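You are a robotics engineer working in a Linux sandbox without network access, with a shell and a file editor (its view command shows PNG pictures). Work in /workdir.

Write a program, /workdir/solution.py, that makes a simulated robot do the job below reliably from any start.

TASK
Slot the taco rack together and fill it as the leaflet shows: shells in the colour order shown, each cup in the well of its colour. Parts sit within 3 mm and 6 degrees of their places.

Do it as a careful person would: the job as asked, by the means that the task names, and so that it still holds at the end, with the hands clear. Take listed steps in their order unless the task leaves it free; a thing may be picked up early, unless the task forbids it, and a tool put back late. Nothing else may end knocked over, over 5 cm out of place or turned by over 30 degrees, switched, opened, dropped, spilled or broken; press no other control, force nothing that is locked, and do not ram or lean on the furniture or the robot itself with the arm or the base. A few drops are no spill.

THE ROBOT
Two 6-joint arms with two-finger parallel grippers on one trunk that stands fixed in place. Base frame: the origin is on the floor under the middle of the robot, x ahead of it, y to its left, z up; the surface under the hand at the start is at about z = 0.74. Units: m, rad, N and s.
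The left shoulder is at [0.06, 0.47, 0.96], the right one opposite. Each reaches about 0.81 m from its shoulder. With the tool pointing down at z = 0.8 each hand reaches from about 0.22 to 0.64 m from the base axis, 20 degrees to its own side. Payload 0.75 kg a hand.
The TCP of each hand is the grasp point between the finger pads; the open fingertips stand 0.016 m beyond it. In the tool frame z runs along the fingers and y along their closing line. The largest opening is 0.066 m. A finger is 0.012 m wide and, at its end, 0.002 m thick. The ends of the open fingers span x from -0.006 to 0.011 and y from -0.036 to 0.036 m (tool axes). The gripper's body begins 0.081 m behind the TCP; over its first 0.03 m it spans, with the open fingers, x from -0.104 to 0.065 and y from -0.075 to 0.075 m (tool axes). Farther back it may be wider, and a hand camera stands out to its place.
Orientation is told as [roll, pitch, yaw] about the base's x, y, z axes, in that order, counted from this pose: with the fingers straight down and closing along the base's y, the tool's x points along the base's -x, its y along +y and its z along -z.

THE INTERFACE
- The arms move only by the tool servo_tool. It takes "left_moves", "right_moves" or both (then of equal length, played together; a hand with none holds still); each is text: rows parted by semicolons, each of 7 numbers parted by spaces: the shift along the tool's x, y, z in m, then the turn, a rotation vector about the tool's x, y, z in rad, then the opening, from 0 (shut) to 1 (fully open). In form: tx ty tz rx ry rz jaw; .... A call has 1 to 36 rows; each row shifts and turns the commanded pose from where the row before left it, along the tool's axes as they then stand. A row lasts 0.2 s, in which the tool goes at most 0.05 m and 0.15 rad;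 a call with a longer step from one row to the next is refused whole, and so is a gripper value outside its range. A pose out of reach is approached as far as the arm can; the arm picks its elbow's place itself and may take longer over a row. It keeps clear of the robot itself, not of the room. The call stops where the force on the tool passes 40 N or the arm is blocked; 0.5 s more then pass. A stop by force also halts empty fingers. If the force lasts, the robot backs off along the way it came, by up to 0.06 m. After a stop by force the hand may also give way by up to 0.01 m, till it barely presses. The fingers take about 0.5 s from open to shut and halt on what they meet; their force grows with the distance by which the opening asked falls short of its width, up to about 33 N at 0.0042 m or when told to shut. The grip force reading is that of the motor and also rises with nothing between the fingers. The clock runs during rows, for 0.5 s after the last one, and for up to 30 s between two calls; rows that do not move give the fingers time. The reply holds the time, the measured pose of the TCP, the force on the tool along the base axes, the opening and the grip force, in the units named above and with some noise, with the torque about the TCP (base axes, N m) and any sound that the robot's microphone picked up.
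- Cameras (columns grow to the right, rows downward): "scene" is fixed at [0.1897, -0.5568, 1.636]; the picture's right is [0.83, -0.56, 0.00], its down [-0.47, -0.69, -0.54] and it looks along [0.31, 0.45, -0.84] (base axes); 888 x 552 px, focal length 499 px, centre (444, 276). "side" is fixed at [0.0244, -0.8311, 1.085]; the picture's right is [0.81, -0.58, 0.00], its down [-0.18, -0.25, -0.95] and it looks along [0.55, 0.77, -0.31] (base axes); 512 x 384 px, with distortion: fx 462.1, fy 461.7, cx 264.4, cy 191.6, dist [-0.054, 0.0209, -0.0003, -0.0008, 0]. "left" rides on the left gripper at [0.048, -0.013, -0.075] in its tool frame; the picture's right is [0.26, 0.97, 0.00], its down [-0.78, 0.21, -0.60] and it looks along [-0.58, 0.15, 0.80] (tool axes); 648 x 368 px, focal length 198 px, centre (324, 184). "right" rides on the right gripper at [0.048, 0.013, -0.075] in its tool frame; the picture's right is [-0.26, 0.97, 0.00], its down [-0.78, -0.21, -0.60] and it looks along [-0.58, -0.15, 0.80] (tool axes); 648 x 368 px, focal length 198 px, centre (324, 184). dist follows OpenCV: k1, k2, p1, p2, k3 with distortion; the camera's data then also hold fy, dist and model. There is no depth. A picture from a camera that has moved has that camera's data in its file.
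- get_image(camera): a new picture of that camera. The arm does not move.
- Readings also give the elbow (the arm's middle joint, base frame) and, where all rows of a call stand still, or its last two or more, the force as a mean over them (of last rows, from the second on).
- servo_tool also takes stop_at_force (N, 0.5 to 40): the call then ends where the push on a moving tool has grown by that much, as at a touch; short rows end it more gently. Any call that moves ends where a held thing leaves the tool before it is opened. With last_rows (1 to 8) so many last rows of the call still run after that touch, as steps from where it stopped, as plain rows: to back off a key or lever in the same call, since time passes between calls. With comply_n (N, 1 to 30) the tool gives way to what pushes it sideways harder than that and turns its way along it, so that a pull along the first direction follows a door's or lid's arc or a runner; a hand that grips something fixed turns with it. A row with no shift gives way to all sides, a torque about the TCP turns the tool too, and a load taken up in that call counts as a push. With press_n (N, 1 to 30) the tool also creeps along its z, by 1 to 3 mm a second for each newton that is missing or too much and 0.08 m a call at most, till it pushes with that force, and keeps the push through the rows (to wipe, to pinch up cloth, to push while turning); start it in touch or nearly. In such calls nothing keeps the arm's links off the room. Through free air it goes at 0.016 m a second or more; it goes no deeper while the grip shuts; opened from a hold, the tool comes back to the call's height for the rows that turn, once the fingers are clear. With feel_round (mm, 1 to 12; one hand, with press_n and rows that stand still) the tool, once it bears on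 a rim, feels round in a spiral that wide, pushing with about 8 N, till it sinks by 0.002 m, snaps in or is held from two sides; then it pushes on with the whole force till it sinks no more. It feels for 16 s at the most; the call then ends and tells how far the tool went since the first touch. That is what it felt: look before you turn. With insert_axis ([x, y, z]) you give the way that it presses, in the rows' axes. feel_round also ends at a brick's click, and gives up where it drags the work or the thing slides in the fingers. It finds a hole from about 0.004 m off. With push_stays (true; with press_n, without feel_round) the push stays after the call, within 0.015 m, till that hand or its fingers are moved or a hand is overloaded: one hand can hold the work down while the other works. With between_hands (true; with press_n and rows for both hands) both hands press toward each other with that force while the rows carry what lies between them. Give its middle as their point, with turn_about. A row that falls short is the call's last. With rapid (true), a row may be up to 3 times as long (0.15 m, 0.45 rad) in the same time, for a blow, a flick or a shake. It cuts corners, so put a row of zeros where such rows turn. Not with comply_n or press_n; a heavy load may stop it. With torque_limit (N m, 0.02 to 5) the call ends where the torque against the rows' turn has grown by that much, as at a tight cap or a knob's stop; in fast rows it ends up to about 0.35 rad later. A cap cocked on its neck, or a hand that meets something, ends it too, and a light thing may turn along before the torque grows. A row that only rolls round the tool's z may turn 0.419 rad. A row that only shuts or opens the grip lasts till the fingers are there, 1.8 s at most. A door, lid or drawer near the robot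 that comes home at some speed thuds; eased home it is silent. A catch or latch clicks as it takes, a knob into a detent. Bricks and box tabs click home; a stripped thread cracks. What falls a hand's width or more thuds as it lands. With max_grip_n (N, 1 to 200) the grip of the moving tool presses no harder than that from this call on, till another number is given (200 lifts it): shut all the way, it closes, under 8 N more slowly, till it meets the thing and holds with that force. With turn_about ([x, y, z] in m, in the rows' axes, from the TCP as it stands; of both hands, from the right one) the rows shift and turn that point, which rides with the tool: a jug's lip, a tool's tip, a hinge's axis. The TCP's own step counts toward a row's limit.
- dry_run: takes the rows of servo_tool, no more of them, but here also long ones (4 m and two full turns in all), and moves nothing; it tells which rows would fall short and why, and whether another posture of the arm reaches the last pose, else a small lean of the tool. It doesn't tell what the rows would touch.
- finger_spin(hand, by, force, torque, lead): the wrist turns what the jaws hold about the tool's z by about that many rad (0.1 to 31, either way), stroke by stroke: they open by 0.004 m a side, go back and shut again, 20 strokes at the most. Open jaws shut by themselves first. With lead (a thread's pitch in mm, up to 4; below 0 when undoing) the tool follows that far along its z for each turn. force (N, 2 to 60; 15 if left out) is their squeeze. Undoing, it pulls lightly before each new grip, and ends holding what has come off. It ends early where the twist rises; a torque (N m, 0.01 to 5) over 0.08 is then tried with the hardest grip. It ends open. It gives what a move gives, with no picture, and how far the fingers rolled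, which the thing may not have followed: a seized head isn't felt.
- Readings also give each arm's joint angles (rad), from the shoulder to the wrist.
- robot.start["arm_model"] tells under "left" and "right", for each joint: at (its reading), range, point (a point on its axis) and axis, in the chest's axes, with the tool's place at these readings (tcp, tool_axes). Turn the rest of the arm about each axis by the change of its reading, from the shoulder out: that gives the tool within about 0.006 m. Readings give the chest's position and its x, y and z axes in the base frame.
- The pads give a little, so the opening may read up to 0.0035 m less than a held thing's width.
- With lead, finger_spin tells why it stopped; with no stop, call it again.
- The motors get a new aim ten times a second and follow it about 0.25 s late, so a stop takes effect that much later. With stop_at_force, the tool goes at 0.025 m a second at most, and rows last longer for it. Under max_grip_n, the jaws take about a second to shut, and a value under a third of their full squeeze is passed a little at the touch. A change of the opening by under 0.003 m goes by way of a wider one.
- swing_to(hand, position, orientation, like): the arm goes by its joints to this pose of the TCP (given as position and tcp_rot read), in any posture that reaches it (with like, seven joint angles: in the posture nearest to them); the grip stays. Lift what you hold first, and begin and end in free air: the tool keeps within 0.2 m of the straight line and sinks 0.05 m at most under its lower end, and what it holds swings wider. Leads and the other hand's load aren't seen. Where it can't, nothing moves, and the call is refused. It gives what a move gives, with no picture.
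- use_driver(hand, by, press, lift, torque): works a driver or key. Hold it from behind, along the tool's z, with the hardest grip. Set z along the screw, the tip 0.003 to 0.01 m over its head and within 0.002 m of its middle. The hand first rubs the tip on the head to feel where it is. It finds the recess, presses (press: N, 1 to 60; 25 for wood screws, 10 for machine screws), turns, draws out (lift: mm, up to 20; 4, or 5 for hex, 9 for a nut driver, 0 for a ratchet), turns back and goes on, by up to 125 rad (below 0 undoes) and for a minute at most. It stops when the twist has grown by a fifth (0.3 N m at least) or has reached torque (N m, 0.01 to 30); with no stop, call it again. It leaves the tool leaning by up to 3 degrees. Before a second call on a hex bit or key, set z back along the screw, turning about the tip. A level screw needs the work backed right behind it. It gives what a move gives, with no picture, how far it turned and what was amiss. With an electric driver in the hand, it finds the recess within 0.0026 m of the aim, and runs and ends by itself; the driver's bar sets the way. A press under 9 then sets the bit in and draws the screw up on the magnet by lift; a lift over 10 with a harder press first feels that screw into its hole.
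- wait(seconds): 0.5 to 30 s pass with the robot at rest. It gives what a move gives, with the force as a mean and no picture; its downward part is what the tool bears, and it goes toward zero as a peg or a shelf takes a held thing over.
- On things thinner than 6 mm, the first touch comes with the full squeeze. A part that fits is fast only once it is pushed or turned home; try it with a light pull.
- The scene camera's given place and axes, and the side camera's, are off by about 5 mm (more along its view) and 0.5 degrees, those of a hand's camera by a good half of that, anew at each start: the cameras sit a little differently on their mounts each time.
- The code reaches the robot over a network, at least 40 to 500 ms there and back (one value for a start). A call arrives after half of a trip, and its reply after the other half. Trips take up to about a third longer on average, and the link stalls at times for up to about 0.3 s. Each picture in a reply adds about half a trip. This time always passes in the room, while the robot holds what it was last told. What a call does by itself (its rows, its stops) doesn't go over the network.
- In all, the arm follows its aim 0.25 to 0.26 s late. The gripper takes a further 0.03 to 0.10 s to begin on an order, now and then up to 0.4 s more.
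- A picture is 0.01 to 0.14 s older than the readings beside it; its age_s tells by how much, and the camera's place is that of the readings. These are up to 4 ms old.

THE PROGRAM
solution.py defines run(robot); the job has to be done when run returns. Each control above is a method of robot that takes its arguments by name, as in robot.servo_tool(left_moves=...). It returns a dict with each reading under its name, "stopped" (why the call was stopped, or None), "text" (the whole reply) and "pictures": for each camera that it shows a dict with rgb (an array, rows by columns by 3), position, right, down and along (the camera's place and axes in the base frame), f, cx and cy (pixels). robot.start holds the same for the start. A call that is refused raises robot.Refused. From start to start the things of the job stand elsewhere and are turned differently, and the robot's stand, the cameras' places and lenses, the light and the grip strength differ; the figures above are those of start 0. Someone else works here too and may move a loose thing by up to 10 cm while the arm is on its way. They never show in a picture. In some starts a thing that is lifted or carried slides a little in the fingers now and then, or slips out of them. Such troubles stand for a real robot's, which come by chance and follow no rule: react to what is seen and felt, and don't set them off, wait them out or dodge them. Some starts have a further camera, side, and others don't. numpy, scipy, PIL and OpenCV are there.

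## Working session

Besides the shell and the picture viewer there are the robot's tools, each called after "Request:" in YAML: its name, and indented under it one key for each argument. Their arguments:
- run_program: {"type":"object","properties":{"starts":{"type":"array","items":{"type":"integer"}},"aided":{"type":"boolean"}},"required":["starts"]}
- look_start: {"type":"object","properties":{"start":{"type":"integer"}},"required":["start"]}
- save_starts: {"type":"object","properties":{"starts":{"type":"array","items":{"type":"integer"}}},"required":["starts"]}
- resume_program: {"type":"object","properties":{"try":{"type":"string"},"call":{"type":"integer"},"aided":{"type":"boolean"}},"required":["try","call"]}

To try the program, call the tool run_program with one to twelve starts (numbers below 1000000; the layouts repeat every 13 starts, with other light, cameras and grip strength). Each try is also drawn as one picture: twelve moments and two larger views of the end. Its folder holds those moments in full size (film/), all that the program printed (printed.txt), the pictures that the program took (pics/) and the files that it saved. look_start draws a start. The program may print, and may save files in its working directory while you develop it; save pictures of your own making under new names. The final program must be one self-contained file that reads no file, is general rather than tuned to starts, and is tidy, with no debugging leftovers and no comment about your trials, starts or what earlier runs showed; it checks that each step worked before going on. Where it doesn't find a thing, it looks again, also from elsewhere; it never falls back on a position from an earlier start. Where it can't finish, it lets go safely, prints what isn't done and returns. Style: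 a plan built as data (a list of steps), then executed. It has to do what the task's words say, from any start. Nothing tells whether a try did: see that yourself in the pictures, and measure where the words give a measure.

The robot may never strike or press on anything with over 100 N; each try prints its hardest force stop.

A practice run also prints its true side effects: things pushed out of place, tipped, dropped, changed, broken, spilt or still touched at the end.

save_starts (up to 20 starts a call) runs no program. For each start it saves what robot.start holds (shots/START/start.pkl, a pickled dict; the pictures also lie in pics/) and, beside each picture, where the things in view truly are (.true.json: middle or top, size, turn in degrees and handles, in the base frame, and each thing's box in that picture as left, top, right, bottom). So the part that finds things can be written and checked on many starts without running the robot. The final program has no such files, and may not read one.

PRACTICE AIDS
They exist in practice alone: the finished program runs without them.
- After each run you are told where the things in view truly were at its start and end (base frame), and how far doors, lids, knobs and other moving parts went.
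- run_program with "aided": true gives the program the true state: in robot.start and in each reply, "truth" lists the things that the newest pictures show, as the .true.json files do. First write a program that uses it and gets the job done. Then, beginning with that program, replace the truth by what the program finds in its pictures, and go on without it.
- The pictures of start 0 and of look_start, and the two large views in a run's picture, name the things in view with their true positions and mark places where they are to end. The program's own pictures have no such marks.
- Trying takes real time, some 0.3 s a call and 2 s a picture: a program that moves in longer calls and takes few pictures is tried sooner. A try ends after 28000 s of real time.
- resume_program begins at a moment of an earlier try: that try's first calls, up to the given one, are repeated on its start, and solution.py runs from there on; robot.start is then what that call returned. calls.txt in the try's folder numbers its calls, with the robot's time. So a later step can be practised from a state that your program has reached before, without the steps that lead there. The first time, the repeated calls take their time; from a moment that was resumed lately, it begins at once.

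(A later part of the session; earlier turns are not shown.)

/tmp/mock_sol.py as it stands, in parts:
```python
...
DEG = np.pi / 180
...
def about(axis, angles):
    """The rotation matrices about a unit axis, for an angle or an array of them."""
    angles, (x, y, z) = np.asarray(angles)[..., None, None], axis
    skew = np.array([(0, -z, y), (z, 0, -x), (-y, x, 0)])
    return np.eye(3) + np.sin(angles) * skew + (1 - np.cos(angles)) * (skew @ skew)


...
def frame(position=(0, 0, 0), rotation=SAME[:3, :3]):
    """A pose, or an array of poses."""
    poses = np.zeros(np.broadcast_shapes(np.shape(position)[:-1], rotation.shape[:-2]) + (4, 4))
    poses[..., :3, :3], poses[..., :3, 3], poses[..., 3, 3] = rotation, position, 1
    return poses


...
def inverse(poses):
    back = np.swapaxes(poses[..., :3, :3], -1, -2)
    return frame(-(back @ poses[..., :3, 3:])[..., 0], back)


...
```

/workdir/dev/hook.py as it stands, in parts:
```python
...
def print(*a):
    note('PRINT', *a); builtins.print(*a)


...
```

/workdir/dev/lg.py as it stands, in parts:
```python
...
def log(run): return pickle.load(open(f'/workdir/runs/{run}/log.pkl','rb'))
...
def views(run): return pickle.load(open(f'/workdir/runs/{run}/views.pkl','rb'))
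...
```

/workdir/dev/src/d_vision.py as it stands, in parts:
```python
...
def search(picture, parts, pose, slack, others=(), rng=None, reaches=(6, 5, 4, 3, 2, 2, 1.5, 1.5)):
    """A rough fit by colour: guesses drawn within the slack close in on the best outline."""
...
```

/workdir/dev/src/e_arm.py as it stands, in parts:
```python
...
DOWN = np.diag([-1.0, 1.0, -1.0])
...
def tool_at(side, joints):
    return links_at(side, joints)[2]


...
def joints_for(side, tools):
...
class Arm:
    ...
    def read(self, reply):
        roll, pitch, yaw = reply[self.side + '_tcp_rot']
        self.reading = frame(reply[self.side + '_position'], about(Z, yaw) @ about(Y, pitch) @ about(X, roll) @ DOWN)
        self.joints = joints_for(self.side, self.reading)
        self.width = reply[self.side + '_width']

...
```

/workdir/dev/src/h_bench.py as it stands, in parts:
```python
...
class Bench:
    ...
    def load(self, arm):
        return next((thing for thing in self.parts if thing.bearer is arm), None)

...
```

```bash
cd /workdir/dev; sed -n 215,286p src/e_arm.py; cat src/a_geo.py | sed -n 1,129p; cat lg.py; cat ed.py; cat build.sh; cat res.sh
```

```text
        wind_up = WIND_UP * np.where(joints_for(self.side, raised(pose, -0.01)) - joints < -1.5e-3, -1, 1)
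        run_in = [tool_at(self.side, joints - wind_up * share) for share in (1, 1, 0.6, 0.3, 0.1, 0)]
        for attempt in range(tries):
            self.follow(line(self.goal, run_in[0], 0.012)[:-1] + run_in)
            miss = gap(self.pose, pose)
            if max(norm(miss[:3] * (1, 1, 0.4)), norm(miss[3:] * (0.05, 0.05, 0.12))) < tolerance * (1 + attempt / 5):
                return
            self.bias = np.clip(self.bias + (0.8 if attempt == 0 else 0.55) * miss, -BIAS_LIMITS, BIAS_LIMITS)

    def relax(self):
        """Stop pushing sideways on what the hand touches, and press down on it only lightly."""
        pose = raised(self.pose, -1.5 * MM)
        self.passed = joints_for(self.side, nudged(pose, self.bias)) - self.offsets
        self.follow([pose])

    def set_jaws(self, width, wait=True):
        self.jaw = float(np.clip(width / OPEN, 0, 1))
        if wait:
            self.send([self.aim] * 2)

    def view_from(self, tool):
        return View(tool @ self.mount, self.lens.f, self.lens.centre, self.lens.size, [*pair(FINGERS, OPEN, tool), TRUNK])

    def look(self):
        reply = self.robot.get_image(camera=self.side)
        data, camera = reply['pictures'][self.side], self.pose @ self.mount
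        blockers = [*pair(FINGERS, self.width, self.pose), TRUNK]
        if self.gain is None:
            self.gain = Picture(data, camera, blockers=blockers).table_gain()
        return Picture(data, camera, self.gain, blockers)

    def wobble(self, pose, scale=1.0):
        """How far a pose that this hand's camera sees may be off through the hand's own pose."""
        return freedom(pose, self.pose, [0.7 * MM] * 3 + [0.25 * DEG] * 3) * scale


def find_mount(side, pictures, widths):
    """Where a camera truly sits on its hand, from the fingers in its pictures; also the share of edges that agree."""
    drawn_at, fits = drawn_mount(side), []
    shifts = np.array(list(itertools.product(np.arange(-11, 11.1) * MM, repeat=3)))
    scores = -0.002 * (shifts ** 2).sum(1) / (3 * MM) ** 2
    for picture, width in zip(pictures, widths):
        picture.pose, picture.blockers = drawn_at, []
        marks = visible_marks(picture, pair(FINGER_EDGES, width), SAME, pitch=8.0)
        pixels, normals = picture.project(marks.point + shifts[:, None]), cast(picture, marks, SAME)[1]
        scores += contrast(picture, marks, pixels, normals, 3).mean(1) / len(pictures)
    for shift in shifts[np.argsort(-scores)[:8]]:
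        pose, rough, slack, supports = SAME, frame(shift), freedom(SAME, drawn_at, [3 * MM] * 3 + [0.25 * DEG] * 3), []
        for picture, width in zip(pictures, widths):
            fit = refine(picture, pair(FINGER_EDGES, width), pose, slack, rough)
            pose, rough, slack = fit.pose, fit.pose, np.linalg.cholesky(fit.spread)
            supports.append(fit.support)
        fits.append((inverse(pose) @ drawn_at, np.mean(supports)))
    return max(fits, key=lambda fit: fit[1])


def find_offsets(sightings, board):
    """The offsets of both arms' joint readings, the board's pose, and the misfit of each sighting of it.

    A sighting holds the side, the joint readings and the board's pose in the tool frame.
    """
    def unpack(values):
        offsets = dict(zip(SHOULDERS, values[:12].reshape(2, 6) * OFFSET_SIZES))
        return offsets, nudged(board, np.r_[values[12:14] * 12 * MM, 0, 0, 0, values[14] * 2 * DEG])

    def misfits(values):
        offsets, pose = unpack(values)
        return np.array([gap(tool_at(side, joints + offsets[side]), pose @ inverse(seen))
                         for side, joints, seen in sightings]) / ([0.6 * MM] * 3 + [0.2 * DEG] * 3)

    values = least_squares(lambda v: np.r_[misfits(v).ravel(), v], np.zeros(15), loss='soft_l1').x
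    return (*unpack(values), np.sqrt((misfits(values) ** 2).mean(1)))
import itertools
from collections import namedtuple
from dataclasses import dataclass

import cv2
import numpy as np
from scipy.optimize import least_squares
from scipy.spatial.transform import Rotation

# ---------------------------------------------------------------- geometry

X, Y, Z = np.eye(3)
MM = 1e-3
DEG = np.pi / 180
SAME = np.eye(4)


def turn(vector):
    """The rotation matrix of a rotation vector."""
    return cv2.Rodrigues(np.asarray(vector, float))[0]


def about(axis, angles):
    """The rotation matrices about a unit axis, for an angle or an array of them."""
    angles, (x, y, z) = np.asarray(angles)[..., None, None], axis
    skew = np.array([(0, -z, y), (z, 0, -x), (-y, x, 0)])
    return np.eye(3) + np.sin(angles) * skew + (1 - np.cos(angles)) * (skew @ skew)


def turn_of(rotation):
    """The rotation vector of a rotation matrix."""
    axis = (rotation - rotation.T)[[2, 0, 1], [1, 2, 0]] / 2
    sine, cosine = np.linalg.norm(axis), (np.trace(rotation) - 1) / 2
    if cosine < -0.9:
        return cv2.Rodrigues(rotation)[0].ravel()
    return axis * np.arctan2(sine, cosine) / max(sine, 1e-12)


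def frame(position=(0, 0, 0), rotation=SAME[:3, :3]):
    """A pose, or an array of poses."""
    poses = np.zeros(np.broadcast_shapes(np.shape(position)[:-1], rotation.shape[:-2]) + (4, 4))
    poses[..., :3, :3], poses[..., :3, 3], poses[..., 3, 3] = rotation, position, 1
    return poses


def flat(x, y, z, yaw):
    return frame(np.stack(np.broadcast_arrays(x, y, z), -1), about(Z, yaw))


def inverse(poses):
    back = np.swapaxes(poses[..., :3, :3], -1, -2)
    return frame(-(back @ poses[..., :3, 3:])[..., 0], back)


def carry(poses, points):
    """Points as a pose places them, or as each of an array of poses does."""
    shifts = poses[:3, 3] if poses.ndim == 2 else poses[..., None, :3, 3]
    return np.asarray(points) @ np.swapaxes(poses[..., :3, :3], -1, -2) + shifts


def nudged(pose, step):
    """The pose shifted by step[:3] and turned by step[3:] about its own origin, in world axes."""
    return frame(pose[:3, 3] + step[:3], turn(step[3:]) @ pose[:3, :3])


def raised(pose, height):
    return frame(Z * height) @ pose


def gap(start, end):
    """The step that nudges start onto end."""
    return np.r_[end[:3, 3] - start[:3, 3], turn_of(end[:3, :3] @ start[:3, :3].T)]


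def between(start, end, share):
    return nudged(start, gap(start, end) * share)


def yaw_of(pose):
    return np.arctan2(pose[..., 1, 0], pose[..., 0, 0])


def lean_of(pose):
    return np.arccos(np.clip(pose[2, 2], -1, 1))


def wrap(angle, period=2 * np.pi):
    return (angle + period / 2) % period - period / 2


def unit(vectors):
    return vectors / np.maximum(np.linalg.norm(vectors, axis=-1, keepdims=True), 1e-12)


def norm(vector):
    return float(np.linalg.norm(vector))


def freedom(body, pivot, sizes):
    """Steps of a body (as columns) that come of shifts and turns of given sizes in the pivot's frame."""
    axes = pivot[:3, :3]
    steps = np.zeros((6, 6))
    steps[:3, :3] = steps[3:, 3:] = axes
    steps[:3, 3:] = np.cross(axes.T, body[:3, 3] - pivot[:3, 3]).T
    return steps * np.asarray(sizes)


def cheapest(options):
    """Of tuples that begin with a cost, the cheapest."""
    return min(options, key=lambda option: option[0])


def batches(items, size):
    return [items[first:first + size] for first in range(0, len(items), size)]


def grid(x_range, y_range, pitch):
    return np.dstack(np.meshgrid(np.arange(*x_range, pitch), np.arange(*y_range, pitch))).reshape(-1, 2)


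def excess(value, limit, scale):
    """A cost that grows with the square of how far the value passes the limit."""
    return (np.maximum(value - limit, 0) / scale) ** 2


def crowding(room, least, ample):
    """A cost that sets in below ample room, rises steeply toward the least, and is endless beyond that."""
    share = np.clip((room - least) / (ample - least), 0, 1)
    return np.where(room < least, np.inf, 3 * (1 - share) ** 2 / (share + 0.2))
exec(open('/workdir/dev/lib.py').read())
def log(run): return pickle.load(open(f'/workdir/runs/{run}/log.pkl','rb'))
def dec(d): return {**d,'rgb':cv2.imdecode(d['rgb'],1)} if np.ndim(d['rgb'])<3 else d
NAMED = {'f1': FINGERS[1], 'f-1': FINGERS[-1], 'palm': PALM, 'wrist': WRIST, 'link': LINK, 'trunk': TRUNK[0]}
KINDS={k.name:k for k in globals().copy().values() if isinstance(k,Kind)}
def views(run): return pickle.load(open(f'/workdir/runs/{run}/views.pkl','rb'))
def vp(L,v): return Picture(dec(L[v['call']][2]['pictures'][v['camera']]),v['pose'],v['gain'],[(NAMED[k],p) for k,p in v['blockers']])
def vdraw(L,v,k=1.0,crop=None):
    p=vp(L,v); B=[(KINDS[n].shape,q) for n,q in v['things']]
    im=overlay(p,[([(B[v['thing']][0],I4)],B[v['thing']][1],(0,255,0)),([(BOARD,I4)],B[0][1],(255,0,255))],k,crop,B)
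    cv2.putText(im,'%d %s %s'%(v['call'],v['camera'],v['tag']),(3,14),0,.5,(0,255,255),1); return im
def raw(L,c):
    (cam,d),=L[c][2]['pictures'].items(); im=dec(d)['rgb'][...,::-1].copy(); cv2.putText(im,'%d %s'%(c,cam),(3,14),0,.5,(0,255,255),1); return im
def zoom(L,v,size=(430,300),margin=1.25):
    p=vp(L,v); n,q=v['things'][v['thing']]; px=p.project(carry(q,KINDS[n].shape.corners)); px=np.clip(px,0,p.size); c=(px.min(0)+px.max(0))/2
    k=min(np.array(size)/(np.ptp(px,axis=0)*margin+20)); h=np.array(size)/k/2; c=np.clip(c,np.minimum(h,p.size/2),np.maximum(p.size-h,p.size/2)); lo=np.maximum(c-h,0); im=vdraw(L,v,k,(*lo,*(c+h)))
    out=np.zeros((size[1],size[0],3),np.uint8); im=im[:size[1],:size[0]]; out[:im.shape[0],:im.shape[1]]=im; return out
def sheet(run,calls,cols=3,**k):
    L=log(run); V=views(run); mont([zoom(L,[v for v in V if v['call']==c][-1],**k) for c in calls],'/workdir/dev/v/a.png',cols)
def ed(f,*pairs):
    p='/workdir/dev/'+(f if '/' in f or f.endswith('.py') else 'src/'+{'a':'a_geo','b':'b_shape','c':'c_kit','d':'d_vision','e':'e_arm','f':'f_things','g':'g_plan','h':'h_bench','i':'i_job'}[f]+'.py')
    s=open(p).read()
    for a,b in zip(pairs[::2],pairs[1::2]):
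        if isinstance(a,tuple):
            assert s.count(a[0])==1,(f,a[0],s.count(a[0])); i=s.index(a[0]); j=s.index(a[1],i+1) if a[1] else len(s); s=s[:i]+b+s[j:]
        else:
            assert s.count(a)==1,(f,a,s.count(a)); s=s.replace(a,b)
    open(p,'w').write(s)
#!/bin/bash
cd /workdir/dev
if [ "$1" = final ]; then cat src/*.py > ../solution.py; else cat src/*.py hook.py "$@" > ../solution.py; fi
python -m py_compile ../solution.py && wc -l ../solution.py; rm -rf ../__pycache__
#!/bin/bash
# res.sh RUN CALL [STOP_AFTER text] [extra files]: build a solution that resumes from a checkpoint
cd /workdir/dev
python - "$1" "$2" "$3" > /tmp/resume.py <<'P'
import pickle,sys,base64
d=pickle.load(open('/workdir/runs/%s/checks.pkl'%sys.argv[1],'rb'))[int(sys.argv[2])]
print('import base64\nRESUME = pickle.loads(base64.b64decode(%r))'%base64.b64encode(d))
if sys.argv[3]: print('STOP_AFTER = %r'%sys.argv[3])
P
shift; shift; shift; ./build.sh /tmp/resume.py "$@"
```

```bash
cd /workdir/dev; grep -n "def make_shell" -A22 src/c_kit.py; grep -n "^RAIL\|^FOOT\|def make_rail\|def make_foot" -A6 src/c_kit.py | head -50; ls -t | head -20
```

```text
36:def make_shell(tone):
37-    rings, wall = [], 2.2
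38-    for angle in np.linspace(0, np.pi, 25):
39-        x, z = -68 * np.cos(angle), 2.5 + 58.5 * abs(np.sin(angle)) ** 1.07
40-        y = 9.8 + 0.13 * z
41-        half = [(9.8, 0), (y, z), (y - wall, z), (10.1 - wall, wall)]
42-        rings.append(np.array([(x, y, z) for y, z in half] + [(x, -y, z) for y, z in half[::-1]]) * MM)
43-    return Shape(skin(rings), tone, creases=False)
44-
45-
46-BOARD = make_board()
47-FOOT = plate([(48.3, 0), (50, 1.7), (50, 36.7), (44.7, 42), (35.1, 42), (33.6, 38.9), (33.6, 22), (27.2, 22),
48-              (27.2, 38.9), (25.7, 42)], 'orange')
49-RAIL = plate([(108, 0), (110, 3), (110, 15.7), (116.2, 15.7), (116.2, 3), (118.2, 0), (127, 0), (127, 38), (121, 44)]
50-             + [(bay + x, z) for bay in (75, 25) for x, z in
51-                ((18.3, 44), (15.4, 40.3), (11.6, 14), (-11.6, 14), (-15.4, 40.3), (-18.3, 44))], 'teal')
52-HOLDER = Shape(prism(oblong(0.080, 0.137), 0, 0.022))
53-TURNTABLE = Shape(prism(circle(0.097), 0, 0.014) + [face for centre in circle(0.08, count=8)
54-                                                    for face in prism(oblong(MM, MM, centre), 0.014, 0.038)],
55-                  lines=drawn(circle(0.097), 0.014, 'wood'))
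56-LEAFLET = Shape(prism([(0, 0), (0.004, 0), (0.138, 0.265), (0.134, 0.265)], -0.21, 0.21, (X, Z, -Y)), 'paper', spacing=4 * MM)
57-
58-
47:FOOT = plate([(48.3, 0), (50, 1.7), (50, 36.7), (44.7, 42), (35.1, 42), (33.6, 38.9), (33.6, 22), (27.2, 22),
48-              (27.2, 38.9), (25.7, 42)], 'orange')
49:RAIL = plate([(108, 0), (110, 3), (110, 15.7), (116.2, 15.7), (116.2, 3), (118.2, 0), (127, 0), (127, 38), (121, 44)]
50-             + [(bay + x, z) for bay in (75, 25) for x, z in
51-                ((18.3, 44), (15.4, 40.3), (11.6, 14), (-11.6, 14), (-15.4, 40.3), (-18.3, 44))], 'teal')
52-HOLDER = Shape(prism(oblong(0.080, 0.137), 0, 0.022))
53-TURNTABLE = Shape(prism(circle(0.097), 0, 0.014) + [face for centre in circle(0.08, count=8)
54-                                                    for face in prism(oblong(MM, MM, centre), 0.014, 0.038)],
55-                  lines=drawn(circle(0.097), 0.014, 'wood'))
mv.py
scases.pkl
sc.py
mcases.pkl
mc.py
hook.py
src_031
ps.py
src
mock.py
ck.py
src_025
t1.py
e1.py
rb.py
lg.py
src_024
eb2.py
eb.py
ts.py
```

```bash
cd /workdir/dev; export OMP_NUM_THREADS=1 OPENBLAS_NUM_THREADS=1; cat mv.py; awk '/STEP set in a yellow shell in bay 3/,/STEP set in a purple shell in bay 2/' ../runs/032_start156/notes.txt | cut -c1-210 | tail -32
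```

```text
"""python mv.py run [from to]: true moves of things that are not being handled"""
exec(open('/workdir/dev/lg.py').read())
run=sys.argv[1]; L=log(run); lo,hi=(map(int,sys.argv[2:4]) if len(sys.argv)>3 else (0,9999)); known=[]
notes=open(f'/workdir/runs/{run}/notes.txt').read().split('\n')
ev=[(int(l[1:].split()[0]),l.split('] ',1)[1][:90]) for l in notes if l[:1]=='[' and any(k in l for k in('STEP','SET_IN','let go','lower','PRINT','pick','tug','haul','SOUND','put down'))]
for i,(n,k,r) in enumerate(L):
    if n=='get_image':
        for t in r.get('truth') or []:
            c=np.array(t['centre']); same=[o for o in known if o['name']==t['name'] and norm(np.array(o['centre'])-c)<.012]
            if same:
                o=same[0]; d=(c-o['centre'])*1e3
                if (abs(d).max()>.9 or abs(t['tilt']-o['tilt'])>1) and c[2]<.8045: ev.append((i-.5,'      %s %s d %s yaw %s tilt %s'%(t['name'],t['centre'],d.round(),t['yaw'],t['tilt'])))
                known.remove(o)
            known.append(t)
for c,s in sorted(ev,key=lambda e:e[0]):
    if lo<=c<=hi: print(int(c+.5),s)
[311 645s]   settle r 1 [-0.2 -0.   1.5][ 0.1 -0.2 -0. ] bias [0.7 0.8 2.8][ 0.1 -0.3  0.1]
[313 649s]   shut 32.00 [-2.2  0.3 -1.2][0.1 0.4 0. ]
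[315 652s]   meas yellow shell 1 sup 0.82 d [-0.9  0.5  4.1][ 0.5  7.2 -0.3]  T[ 1 -3  0] y1 t4 B T[ 3 -1  0] y0 t0
[315 652s] SET_IN
[319 672s] watch True range 0.30 [-22.8  14.   14. ]
[321 672s]   meas yellow shell 2 sup 0.85 d [ 0.6  0.2 -3.4][ 0.1 -2.3 -0.1] seat [ 0.3 -1.2 52.1][ 0.1  4.7 -0. ] T[-1 -2  1] y0 t5 B T[ 3 -1  1] y0 t0
[325 684s]   settle r 4 [ 0.5  0.  -0.3][ 0.1  0.  -0. ] bias [0.2 2.4 1.3][ 0.2 -0.2 -0. ]
[327 684s]   meas yellow shell 2 sup 0.82 d [0.2 0.4 2.5][ 0.1 -0.9  0.2] seat [ 1.4  1.1 40.4][-0.2  3.9  0.4] T[-1 -3  1] y1 t5 B T[ 3 -1  1] y0 t0
[328 688s]   settle r 1 [0.1 0.3 0.4][ 0.1 -0.1  0.1] bias [0.2 2.4 1.3][ 0.2 -0.2 -0. ]
[330 688s]   meas yellow shell 2 sup 0.88 d [ 0.2  0.5 -0. ][ 0.2 -0.5  0.3] seat [ 0.4  0.5 38.2][0.  3.4 0.2] T[-1 -2  0] y0 t5 B T[ 3 -1  1] y0 t0
[330 688s] lower
[333 692s]   meas yellow shell 2 sup 0.86 d [-0.3  0.6 -0.6][ 0.4  1.1 -0.2] seat [-1.2  0.8  9. ][ 0.2  4.7 -0. ] T[-1 -2  0] y0 t6 B T[ 3 -1  1] y0 t0
[336 696s]   meas yellow shell 2 sup 0.79 d [ 2.2 -0.2  0.9][-0.5 -2.1 -0.3] seat [ 2.9  0.5 -2.7][-0.8  2.9 -0.4] T[ 0 -3 -3] y-0 t0 B T[ 3 -2  0] y0 t0
[336 696s] lowered True
[338 696s]   meas yellow shell 2 sup 0.78 d [0.5 0.1 0.2][-0.3 -0.3  0. ] seat [ 3.5  0.4 -2.7][-1.1  2.6 -0.5] T[ 0 -2 -3] y-0 t0 B T[ 3 -2  0] y0 t0
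[338 696s]   meas yellow shell 2 sup 0.86 d [-0.2  0.6  0. ][-0.2 -0.   0.3] seat [3.3 1.  0. ][-0.2  0.  -0.2] T[-2 -2  0] y0 t0 B T[ 3 -2  0] y0 t0
[338 696s] SITS a yellow shell in bay 3 False
[341 703s]   meas yellow shell 2 sup 0.83 d [-2.   0.5 -2.9][ 0.3  3.9 -0. ] seat [ 1.6  1.7 41. ][ 0.4  3.7 -0.3] T[-1 -3  0] y-0 t4 B T[ 3 -2  0] y0 t0
[344 711s]   settle r 3 [0.2 0.3 0.8][ 0.1 -0.2 -0. ] bias [0.3 1.7 1.8][ 0.2 -0.2 -0.1]
[346 711s]   meas yellow shell 2 sup 0.95 d [0.1 0.5 0. ][ 0.2 -0.5  0.2] seat [-1.8 -0.8 38.4][0.2 3.4 0.3] T[-1 -2  1] y0 t5 B T[ 3 -2  1] y0 t0
[346 711s] lower
[349 716s]   meas yellow shell 2 sup 0.91 d [-0.8  0.6 -0.2][ 0.5  0.5 -0.1] seat [-3.7  0.5 10.2][ 0.4  4.4 -0.1] T[-1 -2  0] y0 t5 B T[ 3 -1  1] y0 t0
[352 720s]   meas yellow shell 2 sup 0.82 d [3.5 0.7 2.4][ 0.4 -5.3  0.1] seat [1.7 0.2 0.3][ 0.9 -0.9  0.1] T[-2 -2  0] y0 t1 B T[ 3 -2  0] y0 t0
[352 720s] lowered True
[354 720s]   meas yellow shell 2 sup 0.91 d [-0.1  0.4  0.2][ 0.4 -0.4 -0. ] seat [1.6 0.5 0.4][ 1.3 -1.3 -0. ] T[-2 -2  1] y0 t1 B T[ 3 -2  1] y0 t0
[354 720s]   meas yellow shell 2 sup 0.85 d [-0.2 -0.2 -0. ][ 0.9  0.  -0.1] seat [ 1.5  0.3 -0. ][ 0.9  0.  -0.1] T[-2 -2  0] y0 t1 B T[ 3 -2  1] y0 t0
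[354 720s] SITS a yellow shell in bay 3 True
[354 720s] let go
[360 731s]   meas yellow shell 2 sup 0.88 d [0.1 0.2 0.6][-0.1 -0.2 -0.1] seat [1.6 0.5 0.6][ 0.9 -0.2 -0.2] T[-1 -3  0] y0 t0 B T[ 3 -2  0] y0 t0
[360 731s]   meas yellow shell 2 sup 0.90 d [ 0.  -0.2  0. ][ 0.3  0.  -0. ] seat [1.6 0.2 0. ][ 0.3 -0.  -0.2] T[-1 -3  0] y0 t0 B T[ 3 -2  0] y0 t0
[360 731s] SITS a yellow shell in bay 3 True
[360 731s] STEP set in a purple shell in bay 2
```

```bash
cd /workdir/dev; export OMP_NUM_THREADS=1 OPENBLAS_NUM_THREADS=1; cat > ld.py <<'E'
"""shell landings: hover -> stage 1 -> landed -> seated"""
import re,glob,sys,numpy as np
np.set_printoptions(linewidth=200,suppress=True,precision=2)
BAD={'025_start131','025_start133','025_start136','025_start138','032_start144','032_start146','032_start151'}
R=[]
def seat(l):
    m=re.search(r'seat \[([^\]]*)\]\[([^\]]*)\]',l); return np.array([float(x) for x in (m[1]+' '+m[2]).split()]) if m else None
for f in sorted(glob.glob('/workdir/runs/*/notes.txt')):
    run=f.split('/')[-2]
    if int(run[:3])<int(sys.argv[1]) or 25<int(run[:3])<31 or run in BAD: continue
    L=open(f).read().split('\n'); grip=None
    for i,l in enumerate(L):
        m=re.search(r'pick \w+ shell .* grip (\d)',l)
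        if m: grip=int(m[1])
        if l.endswith('] lower') and 'shell' in L[i-1] and 'meas' in L[i-1]:
            j=next(k for k in range(i,len(L)) if 'lowered' in L[k] or 'PRINT' in L[k])
            ms=[seat(x) for x in L[i+1:j] if ' meas ' in x]
            k=next((k for k in range(j,min(j+6,len(L))) if 'SITS' in L[k]),None)
            if 'True' not in L[j] or len(ms)!=2 or k is None or any(m is None for m in ms): continue
            R.append((run,l.split()[0],grip,seat(L[i-1]),ms[0],ms[1],seat(L[k-1]),L[k].endswith('True')))
print(len(R),'accepted',np.mean([r[7] for r in R]))
H,S1,S2,F=(np.array([r[k] for r in R]) for k in (3,4,5,6)); G=np.array([r[2] for r in R])
for n,a in (('hover',H),('stage1',S1),('landed',S2),('final',F)): print(n,'mean',a.mean(0),'rms',np.sqrt((a**2).mean(0)))
def reg(y,*xs):
    A=np.c_[tuple(xs)]; c=np.linalg.lstsq(A,y,rcond=None)[0]; return c,(y-A@c).std()
print('final x ~ hover x, hover pitch',reg(F[:,0],H[:,0],H[:,4]))
print('final x ~ s1 x, s1 pitch',reg(F[:,0],S1[:,0],S1[:,4]))
print('s1 x ~ hover x, pitch',reg(S1[:,0],H[:,0],H[:,4]))
print('final y ~ s1 y, s1 roll',reg(F[:,1],S1[:,1],S1[:,3]))
for g in range(6):
    k=G==g
    if k.sum(): print('grip',g,k.sum(),'pitch rms',np.sqrt((S1[k,4]**2).mean()).round(1),'final rms',np.sqrt((F[k]**2).mean(0)),'landed',np.sqrt((S2[k]**2).mean(0)),'acc',np.mean([r[7] for r,kk in zip(R,k) if kk]).round(2))
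E
python ld.py 25
```

```text
123 accepted 0.5203252032520326
hover mean [-0.55 -0.08 38.39  0.05  2.18  0.02] rms [ 1.67  0.93 38.41  1.13  3.26  0.34]
stage1 mean [-0.75  0.09  9.41  0.23  2.19 -0.02] rms [2.15 1.33 9.51 1.34 3.54 0.47]
landed mean [ 0.88  0.14 -0.44  0.17  0.53  0.02] rms [2.27 1.26 1.55 1.26 1.86 0.58]
final mean [ 0.99  0.25 -0.14  0.   -0.09  0.07] rms [2.5  1.34 0.93 1.27 0.58 0.72]
final x ~ hover x, hover pitch (array([0.72, 0.68]), np.float64(1.6679743037851755))
final x ~ s1 x, s1 pitch (array([0.44, 0.61]), np.float64(1.7267497410952137))
s1 x ~ hover x, pitch (array([ 0.41, -0.2 ]), np.float64(1.8016299479446158))
final y ~ s1 y, s1 roll (array([ 0.4 , -0.03]), np.float64(1.208475575596252))
grip 0 52 pitch rms 1.6 final rms [1.29 1.52 0.89 1.34 0.68 0.77] landed [1.21 1.42 1.44 1.4  1.47 0.56] acc 0.65
grip 1 39 pitch rms 5.1 final rms [3.67 1.21 1.3  1.24 0.67 0.62] landed [3.26 1.08 1.88 1.2  1.62 0.58] acc 0.36
grip 2 19 pitch rms 3.4 final rms [2.19 0.75 0.   0.8  0.   0.63] landed [2.1  0.83 1.21 0.73 1.48 0.55] acc 0.53
grip 3 13 pitch rms 3.8 final rms [2.21 1.54 0.   1.62 0.   0.86] landed [2.09 1.55 1.23 1.46 3.61 0.73] acc 0.46
```

```bash
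cd /workdir/dev; export OMP_NUM_THREADS=1 OPENBLAS_NUM_THREADS=1; cat >> ld.py <<'E'
for g in range(6):
    k=G==g
    if k.sum(): print(g,'pitch hover',H[k,4].round(0).astype(int))
E
python ld.py 25 | tail -4; python - <<'E'
import re,glob,numpy as np
np.set_printoptions(linewidth=200,suppress=True,precision=1)
D={}
for f in sorted(glob.glob('/workdir/runs/*/notes.txt')):
    run=f.split('/')[-2]
    if int(run[:3])<25 or 25<int(run[:3])<31: continue
    L=open(f).read().split('\n')
    for i,l in enumerate(L):
        m=re.search(r'pick \w+ shell .* grip (\d)',l)
        if m:
            j=next((k for k in range(i+1,min(i+25,len(L))) if 'shut' in L[k] or 'PRINT' in L[k]),None)
            if j and 'shut' in L[j] and ' meas ' in L[j+1]:
                d=re.search(r' d \[([^\]]*)\]\[([^\]]*)\].* t(\d+) B',L[j+1]); s=re.search(r'shut \S+ \[([^\]]*)\]',L[j])
                if d: D.setdefault(int(m[1]),[]).append([float(x) for x in (d[1]+' '+d[2]+' '+d[3]).split()]+[np.hypot(*map(float,s[1].split()[:2]))])
for g in sorted(D):
    a=np.array(D[g]); print(g,len(a),'mean',a.mean(0),'sd',a.std(0))
E
```

```text
0 pitch hover [ 0  3  4  2  2  1  2  2  1 -1  1  0  0 -2  0  1  1  0  0  0  1  0  0  0  0  0  1  3  0  0 -1  0  1  1  1  0  0  1  1  0  0  0  1  0  0  0 -1  0  0  0 -2 -1]
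1 pitch hover [4 2 3 5 7 3 1 3 3 4 4 2 5 1 5 0 5 1 4 2 3 9 8 6 3 3 8 7 8 9 3 6 5 6 5 5 3 6 0]
2 pitch hover [6 3 0 4 2 3 1 2 1 2 2 4 1 2 5 4 1 3 3]
3 pitch hover [ 4  3  3  3  4  7  5 -1  0 -1  0  2  0]
0 97 mean [ 0.4 -0.3  3.6 -0.3 -0.1 -0.3  0.9  1.6] sd [1.2 0.6 1.5 0.6 1.  0.4 0.7 0.7]
1 25 mean [-0.6 -0.1  2.   0.1  1.4 -0.   3.2  1.6] sd [1.5 0.4 1.6 0.6 1.5 0.5 1.6 0.7]
2 16 mean [-0.  -0.1  3.7  0.1  1.2 -0.2  2.1  1.3] sd [1.5 0.3 0.9 0.4 2.2 0.4 1.3 0.8]
3 10 mean [ 0.4 -0.1  3.3 -0.1  0.9 -0.1  1.7  2.2] sd [0.9 0.4 1.  0.5 2.  0.4 0.6 0.7]
4 2 mean [ 0.6 -0.9  2.4 -0.7 -0.2 -0.6  2.   2.4] sd [0.  0.1 1.6 0.2 0.  0.1 1.  0.3]
```

```bash
cd /workdir/dev; export OMP_NUM_THREADS=1 OPENBLAS_NUM_THREADS=1; python mv.py 032_start156 360 520 | grep -v "taco board\|holder" | cut -c1-110 | head -60; grep END ../runs/032_start156/printed.txt ../runs/032_start143/printed.txt
```

```text
360 STEP set in a purple shell in bay 2
360 pick purple shell right cost 0.68 grip 0 [ 54.4 -44.4]
370 SET_IN
388 lower
393       taco shell [0.372, -0.018, 0.803] d [  0.  -1. -11.] yaw -99.0 tilt 0
394 lowered True
403 lower
408       taco shell [0.371, -0.017, 0.803] d [  1.  -1. -10.] yaw -99.0 tilt 0
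409 lowered True
419 lower
424       notched rail [0.398, -0.047, 0.78] d [0. 1. 0.] yaw -99.0 tilt 0
424       cross foot [0.386, 0.069, 0.772] d [0. 1. 0.] yaw -99.0 tilt 2
424       taco shell [0.378, 0.032, 0.803] d [0. 1. 0.] yaw 82.0 tilt 1
424       taco shell [0.373, -0.016, 0.804] d [2. 1. 1.] yaw -99.0 tilt 5
425 lowered True
426       cross foot [0.35, -0.154, 0.772] d [0. 1. 0.] yaw -99.0 tilt 2
427       notched rail [0.399, -0.047, 0.78] d [1. 0. 0.] yaw -99.0 tilt 0
429       notched rail [0.398, -0.047, 0.78] d [-1.  0.  0.] yaw -99.0 tilt 0
429       taco shell [0.378, 0.031, 0.803] d [ 0. -1.  0.] yaw 82.0 tilt 0
439 lower
441       cross foot [0.35, -0.155, 0.772] d [ 0. -1.  0.] yaw -99.0 tilt 2
441       notched rail [0.398, -0.048, 0.78] d [ 0. -1.  0.] yaw -99.0 tilt 0
442       cross foot [0.386, 0.068, 0.772] d [ 0. -1.  0.] yaw -99.0 tilt 2
444       cross foot [0.35, -0.154, 0.772] d [0. 1. 0.] yaw -99.0 tilt 2
444       notched rail [0.399, -0.047, 0.78] d [1. 1. 0.] yaw -99.0 tilt 0
444       cross foot [0.386, 0.069, 0.772] d [0. 1. 0.] yaw -99.0 tilt 2
444       taco shell [0.378, 0.033, 0.803] d [0. 2. 0.] yaw 82.0 tilt 3
444       taco shell [0.374, -0.016, 0.803] d [  1.   2. -10.] yaw -99.0 tilt 6
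445       cross foot [0.387, 0.069, 0.772] d [1. 0. 0.] yaw -99.0 tilt 2
445       taco shell [0.374, -0.016, 0.803] d [  1.   2. -10.] yaw -99.0 tilt 6
445 lowered True
447 let go
452       cross foot [0.351, -0.152, 0.772] d [1. 2. 0.] yaw -99.0 tilt 5
452       notched rail [0.399, -0.046, 0.78] d [0. 1. 0.] yaw -99.0 tilt 0
452       cross foot [0.387, 0.071, 0.772] d [0. 2. 0.] yaw -99.0 tilt 5
452       notched rail [0.339, -0.037, 0.78] d [0. 1. 0.] yaw -99.0 tilt 0
452       taco shell [0.367, -0.067, 0.803] d [1. 2. 0.] yaw 81.0 tilt 0
452       taco shell [0.38, 0.035, 0.803] d [2. 2. 0.] yaw 81.0 tilt 0
452       taco shell [0.374, -0.018, 0.803] d [ 0. -2.  0.] yaw -99.0 tilt 0
453       taco shell [0.374, -0.018, 0.803] d [ 0. -2.  0.] yaw -99.0 tilt 0
453 STEP set in a purple shell in bay 4
453 tug purple shell right [ 71. -30.] 147.53 tilt 33.00 
466 pick purple shell right cost 4.17 grip 3 [ 70.2 -32.2]
474 PRINT set in a purple shell in bay 4: the fingers met something on the way to the purple s
476 pick purple shell right cost 4.20 grip 3 [ 70.2 -32.2]
485 put down purple shell [ 49. -32.]
487 let go
491 pick purple shell right cost 0.23 grip 0 [ 49.  -31.8]
501 SET_IN
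511 lower
516       taco shell [0.357, -0.115, 0.803] d [ 0.  1. -8.] yaw -99.0 tilt 0
517 lowered True
518       taco shell [0.357, -0.116, 0.803] d [ 0. -1.  0.] yaw -99.0 tilt 1
519 let go
../runs/032_start156/printed.txt:END -1,-1,0 -1,0,0 -1,0,0 -2,0,0 -3,-3,1! 0,1,1 0,1,1 -2,-1,1 -1,1,2 0,0,2
../runs/032_start143/printed.txt:END -1,0,0t4 -2,0,0t3 -1,0,0 -2,-1,0 -2,-2,1! -1,0,1 -1,-3,1! -2,2,1 -1,1,2 -1,2,2
```

```bash
cd /workdir/dev; export OMP_NUM_THREADS=1 OPENBLAS_NUM_THREADS=1; awk -F'[][ ]' '$2>=386 && $2<=453' ../runs/032_start156/notes.txt | sed 's/ T\[.*//; s/ d \[[^]]*\]\[[^]]*\]//' | cut -c1-150 | tail -34; cat > hp.py <<'E'
"""hand's read position along board x / y / z per call"""
exec(open('/workdir/dev/lg.py').read())
run=sys.argv[1]; L=log(run); V=views(run); lo,hi=map(int,sys.argv[2:4]); side=sys.argv[4]
C=pickle.load(open(f'/workdir/runs/{run}/checks.pkl','rb')); d=pickle.loads(C[max(k for k in C if k<=lo)]); B=d['things'][0][0]; off=d['arms'][side]['offsets']
for i in range(lo,hi):
    n,k,r=L[i]
    if n=='servo_tool' and side+'_moves' in k:
        ro,p,y=r[side+'_tcp_rot']; T=tool_at(side,joints_for(side,frame(r[side+'_position'],about(Z,y)@about(Y,p)@about(X,ro)@DOWN))+off); T=inverse(B)@T
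        print(i,(T[:3,3]*1e3).round(1),(T[:3,2]/DEG).round(1)[:2],'w %.1f'%(r[side+'_width']*1e3),'F',(np.array(r[side+'_force'])@B[:3,:3]).round(1),len(k[side+'_moves'].split(';')))
E
python hp.py 032_start156 386 453 right
```

```text
[409 823s] lowered True
[411 823s]   anchor failed right
[411 823s]   meas purple shell 2 sup 0.87 seat [-0.4  3.5 -1.8][-0.3 -0.5 -0.9]
[411 823s]   meas purple shell 2 sup 0.79 seat [-1.2  3.3 -0. ][ 0.9 -0.  -0.8]
[411 823s] SITS a purple shell in bay 2 False
[414 829s]   meas purple shell 2 sup 0.93 seat [-0.8 -0.  40.4][-0.5  0.3 -0.1]
[417 837s]   settle r 3 [-0.5  0.1 -1. ][-0.4  0.2 -0.1] bias [1.2 2.6 3.3][ 0.3 -0.4 -0.1]
[419 837s]   meas purple shell 2 sup 0.92 seat [ 2.7 -3.3 37.1][-0.1  0.2 -0.1]
[419 837s] lower
[422 842s]   meas purple shell 2 sup 0.92 seat [ 3.8 -3.5 11.8][ 1.7 -0.9 -0.1]
[425 845s]   meas purple shell 2 sup 0.74 seat [ 1.5 -3.6  1.8][ 1.  -1.4 -0.1]
[425 845s] lowered True
[427 845s]   anchor failed right
[427 845s]   meas purple shell 2 sup 0.71 seat [-1.1 -2.3  2.3][ 0.8 -0.5 -0.9]
[427 845s]   meas purple shell 2 sup 0.70 seat [-0.6 -1.4  0. ][ 4.  -0.1 -1.5]
[427 845s] SITS a purple shell in bay 2 False
[430 852s]   meas purple shell 2 sup 0.80 seat [-0.1 -3.  45.4][ 1.6 -0.3 -0.4]
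[431 856s]   settle r 1 [ 0.3 -0.4  0.7][ 0.1  0.1 -0.1] bias [1.2 2.6 3.3][ 0.3 -0.4 -0.1]
[433 856s]   meas purple shell 2 sup 0.74 seat [ 2.6 -0.5 37.4][ 1.5 -1.8  0.6]
[437 866s]   settle r 4 [0.5 0.2 0.6][ 0. -0.  0.] bias [0.4 2.  0.8][-0.1 -0.2  0. ]
[439 866s]   meas purple shell 2 sup 0.72 seat [ 1.6 -1.5 39.2][ 1.8 -1.6  0. ]
[439 866s] lower
[442 871s]   meas purple shell 2 sup 0.87 seat [0.9 1.9 9.6][ 6.8 -1.2  0.4]
[445 875s]   meas purple shell 2 sup 0.70 seat [-1.2 -1.8  0.6][ 1.8  0.5 -0.2]
[445 875s] lowered True
[447 875s]   meas purple shell 2 sup 0.68 seat [-1.1 -1.1  0.7][ 1.8  0.5 -0.3]
[447 875s]   meas purple shell 2 sup 0.66 seat [-0.8 -1.3  0. ][ 0.6 -0.  -0.3]
[447 875s] SITS a purple shell in bay 2 True
[447 875s] let go
[453 884s]   meas purple shell 2 sup 0.90 seat [-1.3 -0.1 -0.6][ 0.   0.2 -0.3]
[453 884s]   meas purple shell 2 sup 0.88 seat [-1.5  0.2 -0. ][-0.1  0.  -0.6]
[453 884s] SITS a purple shell in bay 2 True
[453 884s] STEP set in a purple shell in bay 4
[453 884s] tug purple shell right [ 71. -30.] 147.53 tilt 33.00 
386 [-63.1  -2.3 126. ] [-0.2  0. ] w 32.0 F [1.4 0.  0.8] 7
389 [-63.6  -2.8  98. ] [0.2 0.5] w 32.0 F [-0.4  0.5  2.4] 10
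392 [-63.2  -3.1  84.6] [0.3 0.4] w 32.0 F [-1.1  0.9  1.2] 5
397 [-63.3  -3.9 127.8] [0.5 0.5] w 32.1 F [-2.6  0.2 -2.2] 9
400 [-63.4  -7.4 125.4] [0.5 0.4] w 32.1 F [0.8 0.2 0.2] 7
401 [-63.4  -6.5 125.7] [0.4 0.4] w 32.1 F [-0.2 -0.2  0.9] 7
404 [-63.5  -6.7  97.2] [0.3 0.4] w 32.1 F [-0.3  0.6  1.2] 10
407 [-63.2  -5.1  85. ] [0.2 0.8] w 32.0 F [-0.6  0.4  2. ] 5
412 [-62.8  -4.7 127.8] [0.5 0.8] w 32.1 F [ 0.3  0.7 -2.1] 9
415 [-65.2  -6.3 124.7] [0.5 0.7] w 32.1 F [-1.3  0.6  1. ] 7
416 [-63.9  -8.3 122.3] [1.3 0.3] w 32.1 F [ 5.5 -2.9 -0.4] 7
417 [-66.1  -7.7 124.4] [1.1 0.6] w 32.1 F [ 5.5 -2.7 -1.5] 7
420 [-67.6  -7.2 100.1] [0.6 0.7] w 32.1 F [-0.4  0.4  2.1] 10
423 [-67.   -3.5  87.7] [0.9 1.3] w 32.5 F [ 6.9 -2.8  2.1] 5
428 [-67.4  -2.9 131.4] [0.8 1.4] w 32.8 F [ 0.4  0.4 -3.1] 9
431 [-65.2  -4.1 124.6] [0.9 0.7] w 32.8 F [ 4.3 -2.3  0.2] 7
434 [-67.1  -2.2 128.8] [0.7 1.3] w 32.8 F [-0.4 -0.2  0.7] 7
435 [-67.1  -4.5 125.4] [1.1 0.7] w 32.8 F [ 0.   0.4 -0.2] 7
436 [-65.3  -4.2 124.6] [1.1 0.7] w 32.8 F [2.2 0.3 0.6] 7
437 [-66.5  -3.3 125.8] [1.1 0.9] w 32.8 F [-0.1  1.   1.1] 7
440 [-65.7  -2.6  96.7] [1.7 1.1] w 32.6 F [-0.7  0.9  0.5] 10
443 [-66.8  -2.2  83.2] [1.8 1.1] w 32.1 F [1.4 1.1 2.3] 5
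448 [-66.4  -1.7  81.6] [1.8 1.2] w 37.7 F [0.4 0.2 2.9] 2
449 [-67.8  -1.2  97.2] [1.4 1.5] w 38.1 F [-1. -0. -2.] 3
450 [-68.1  -1.3  99.1] [1.2 1.5] w 45.1 F [-3.8  2.4 -1.8] 2
451 [-67.5  -1.9 134.7] [1.6 1.2] w 45.1 F [-0.4  0.3 -3.5] 8
```

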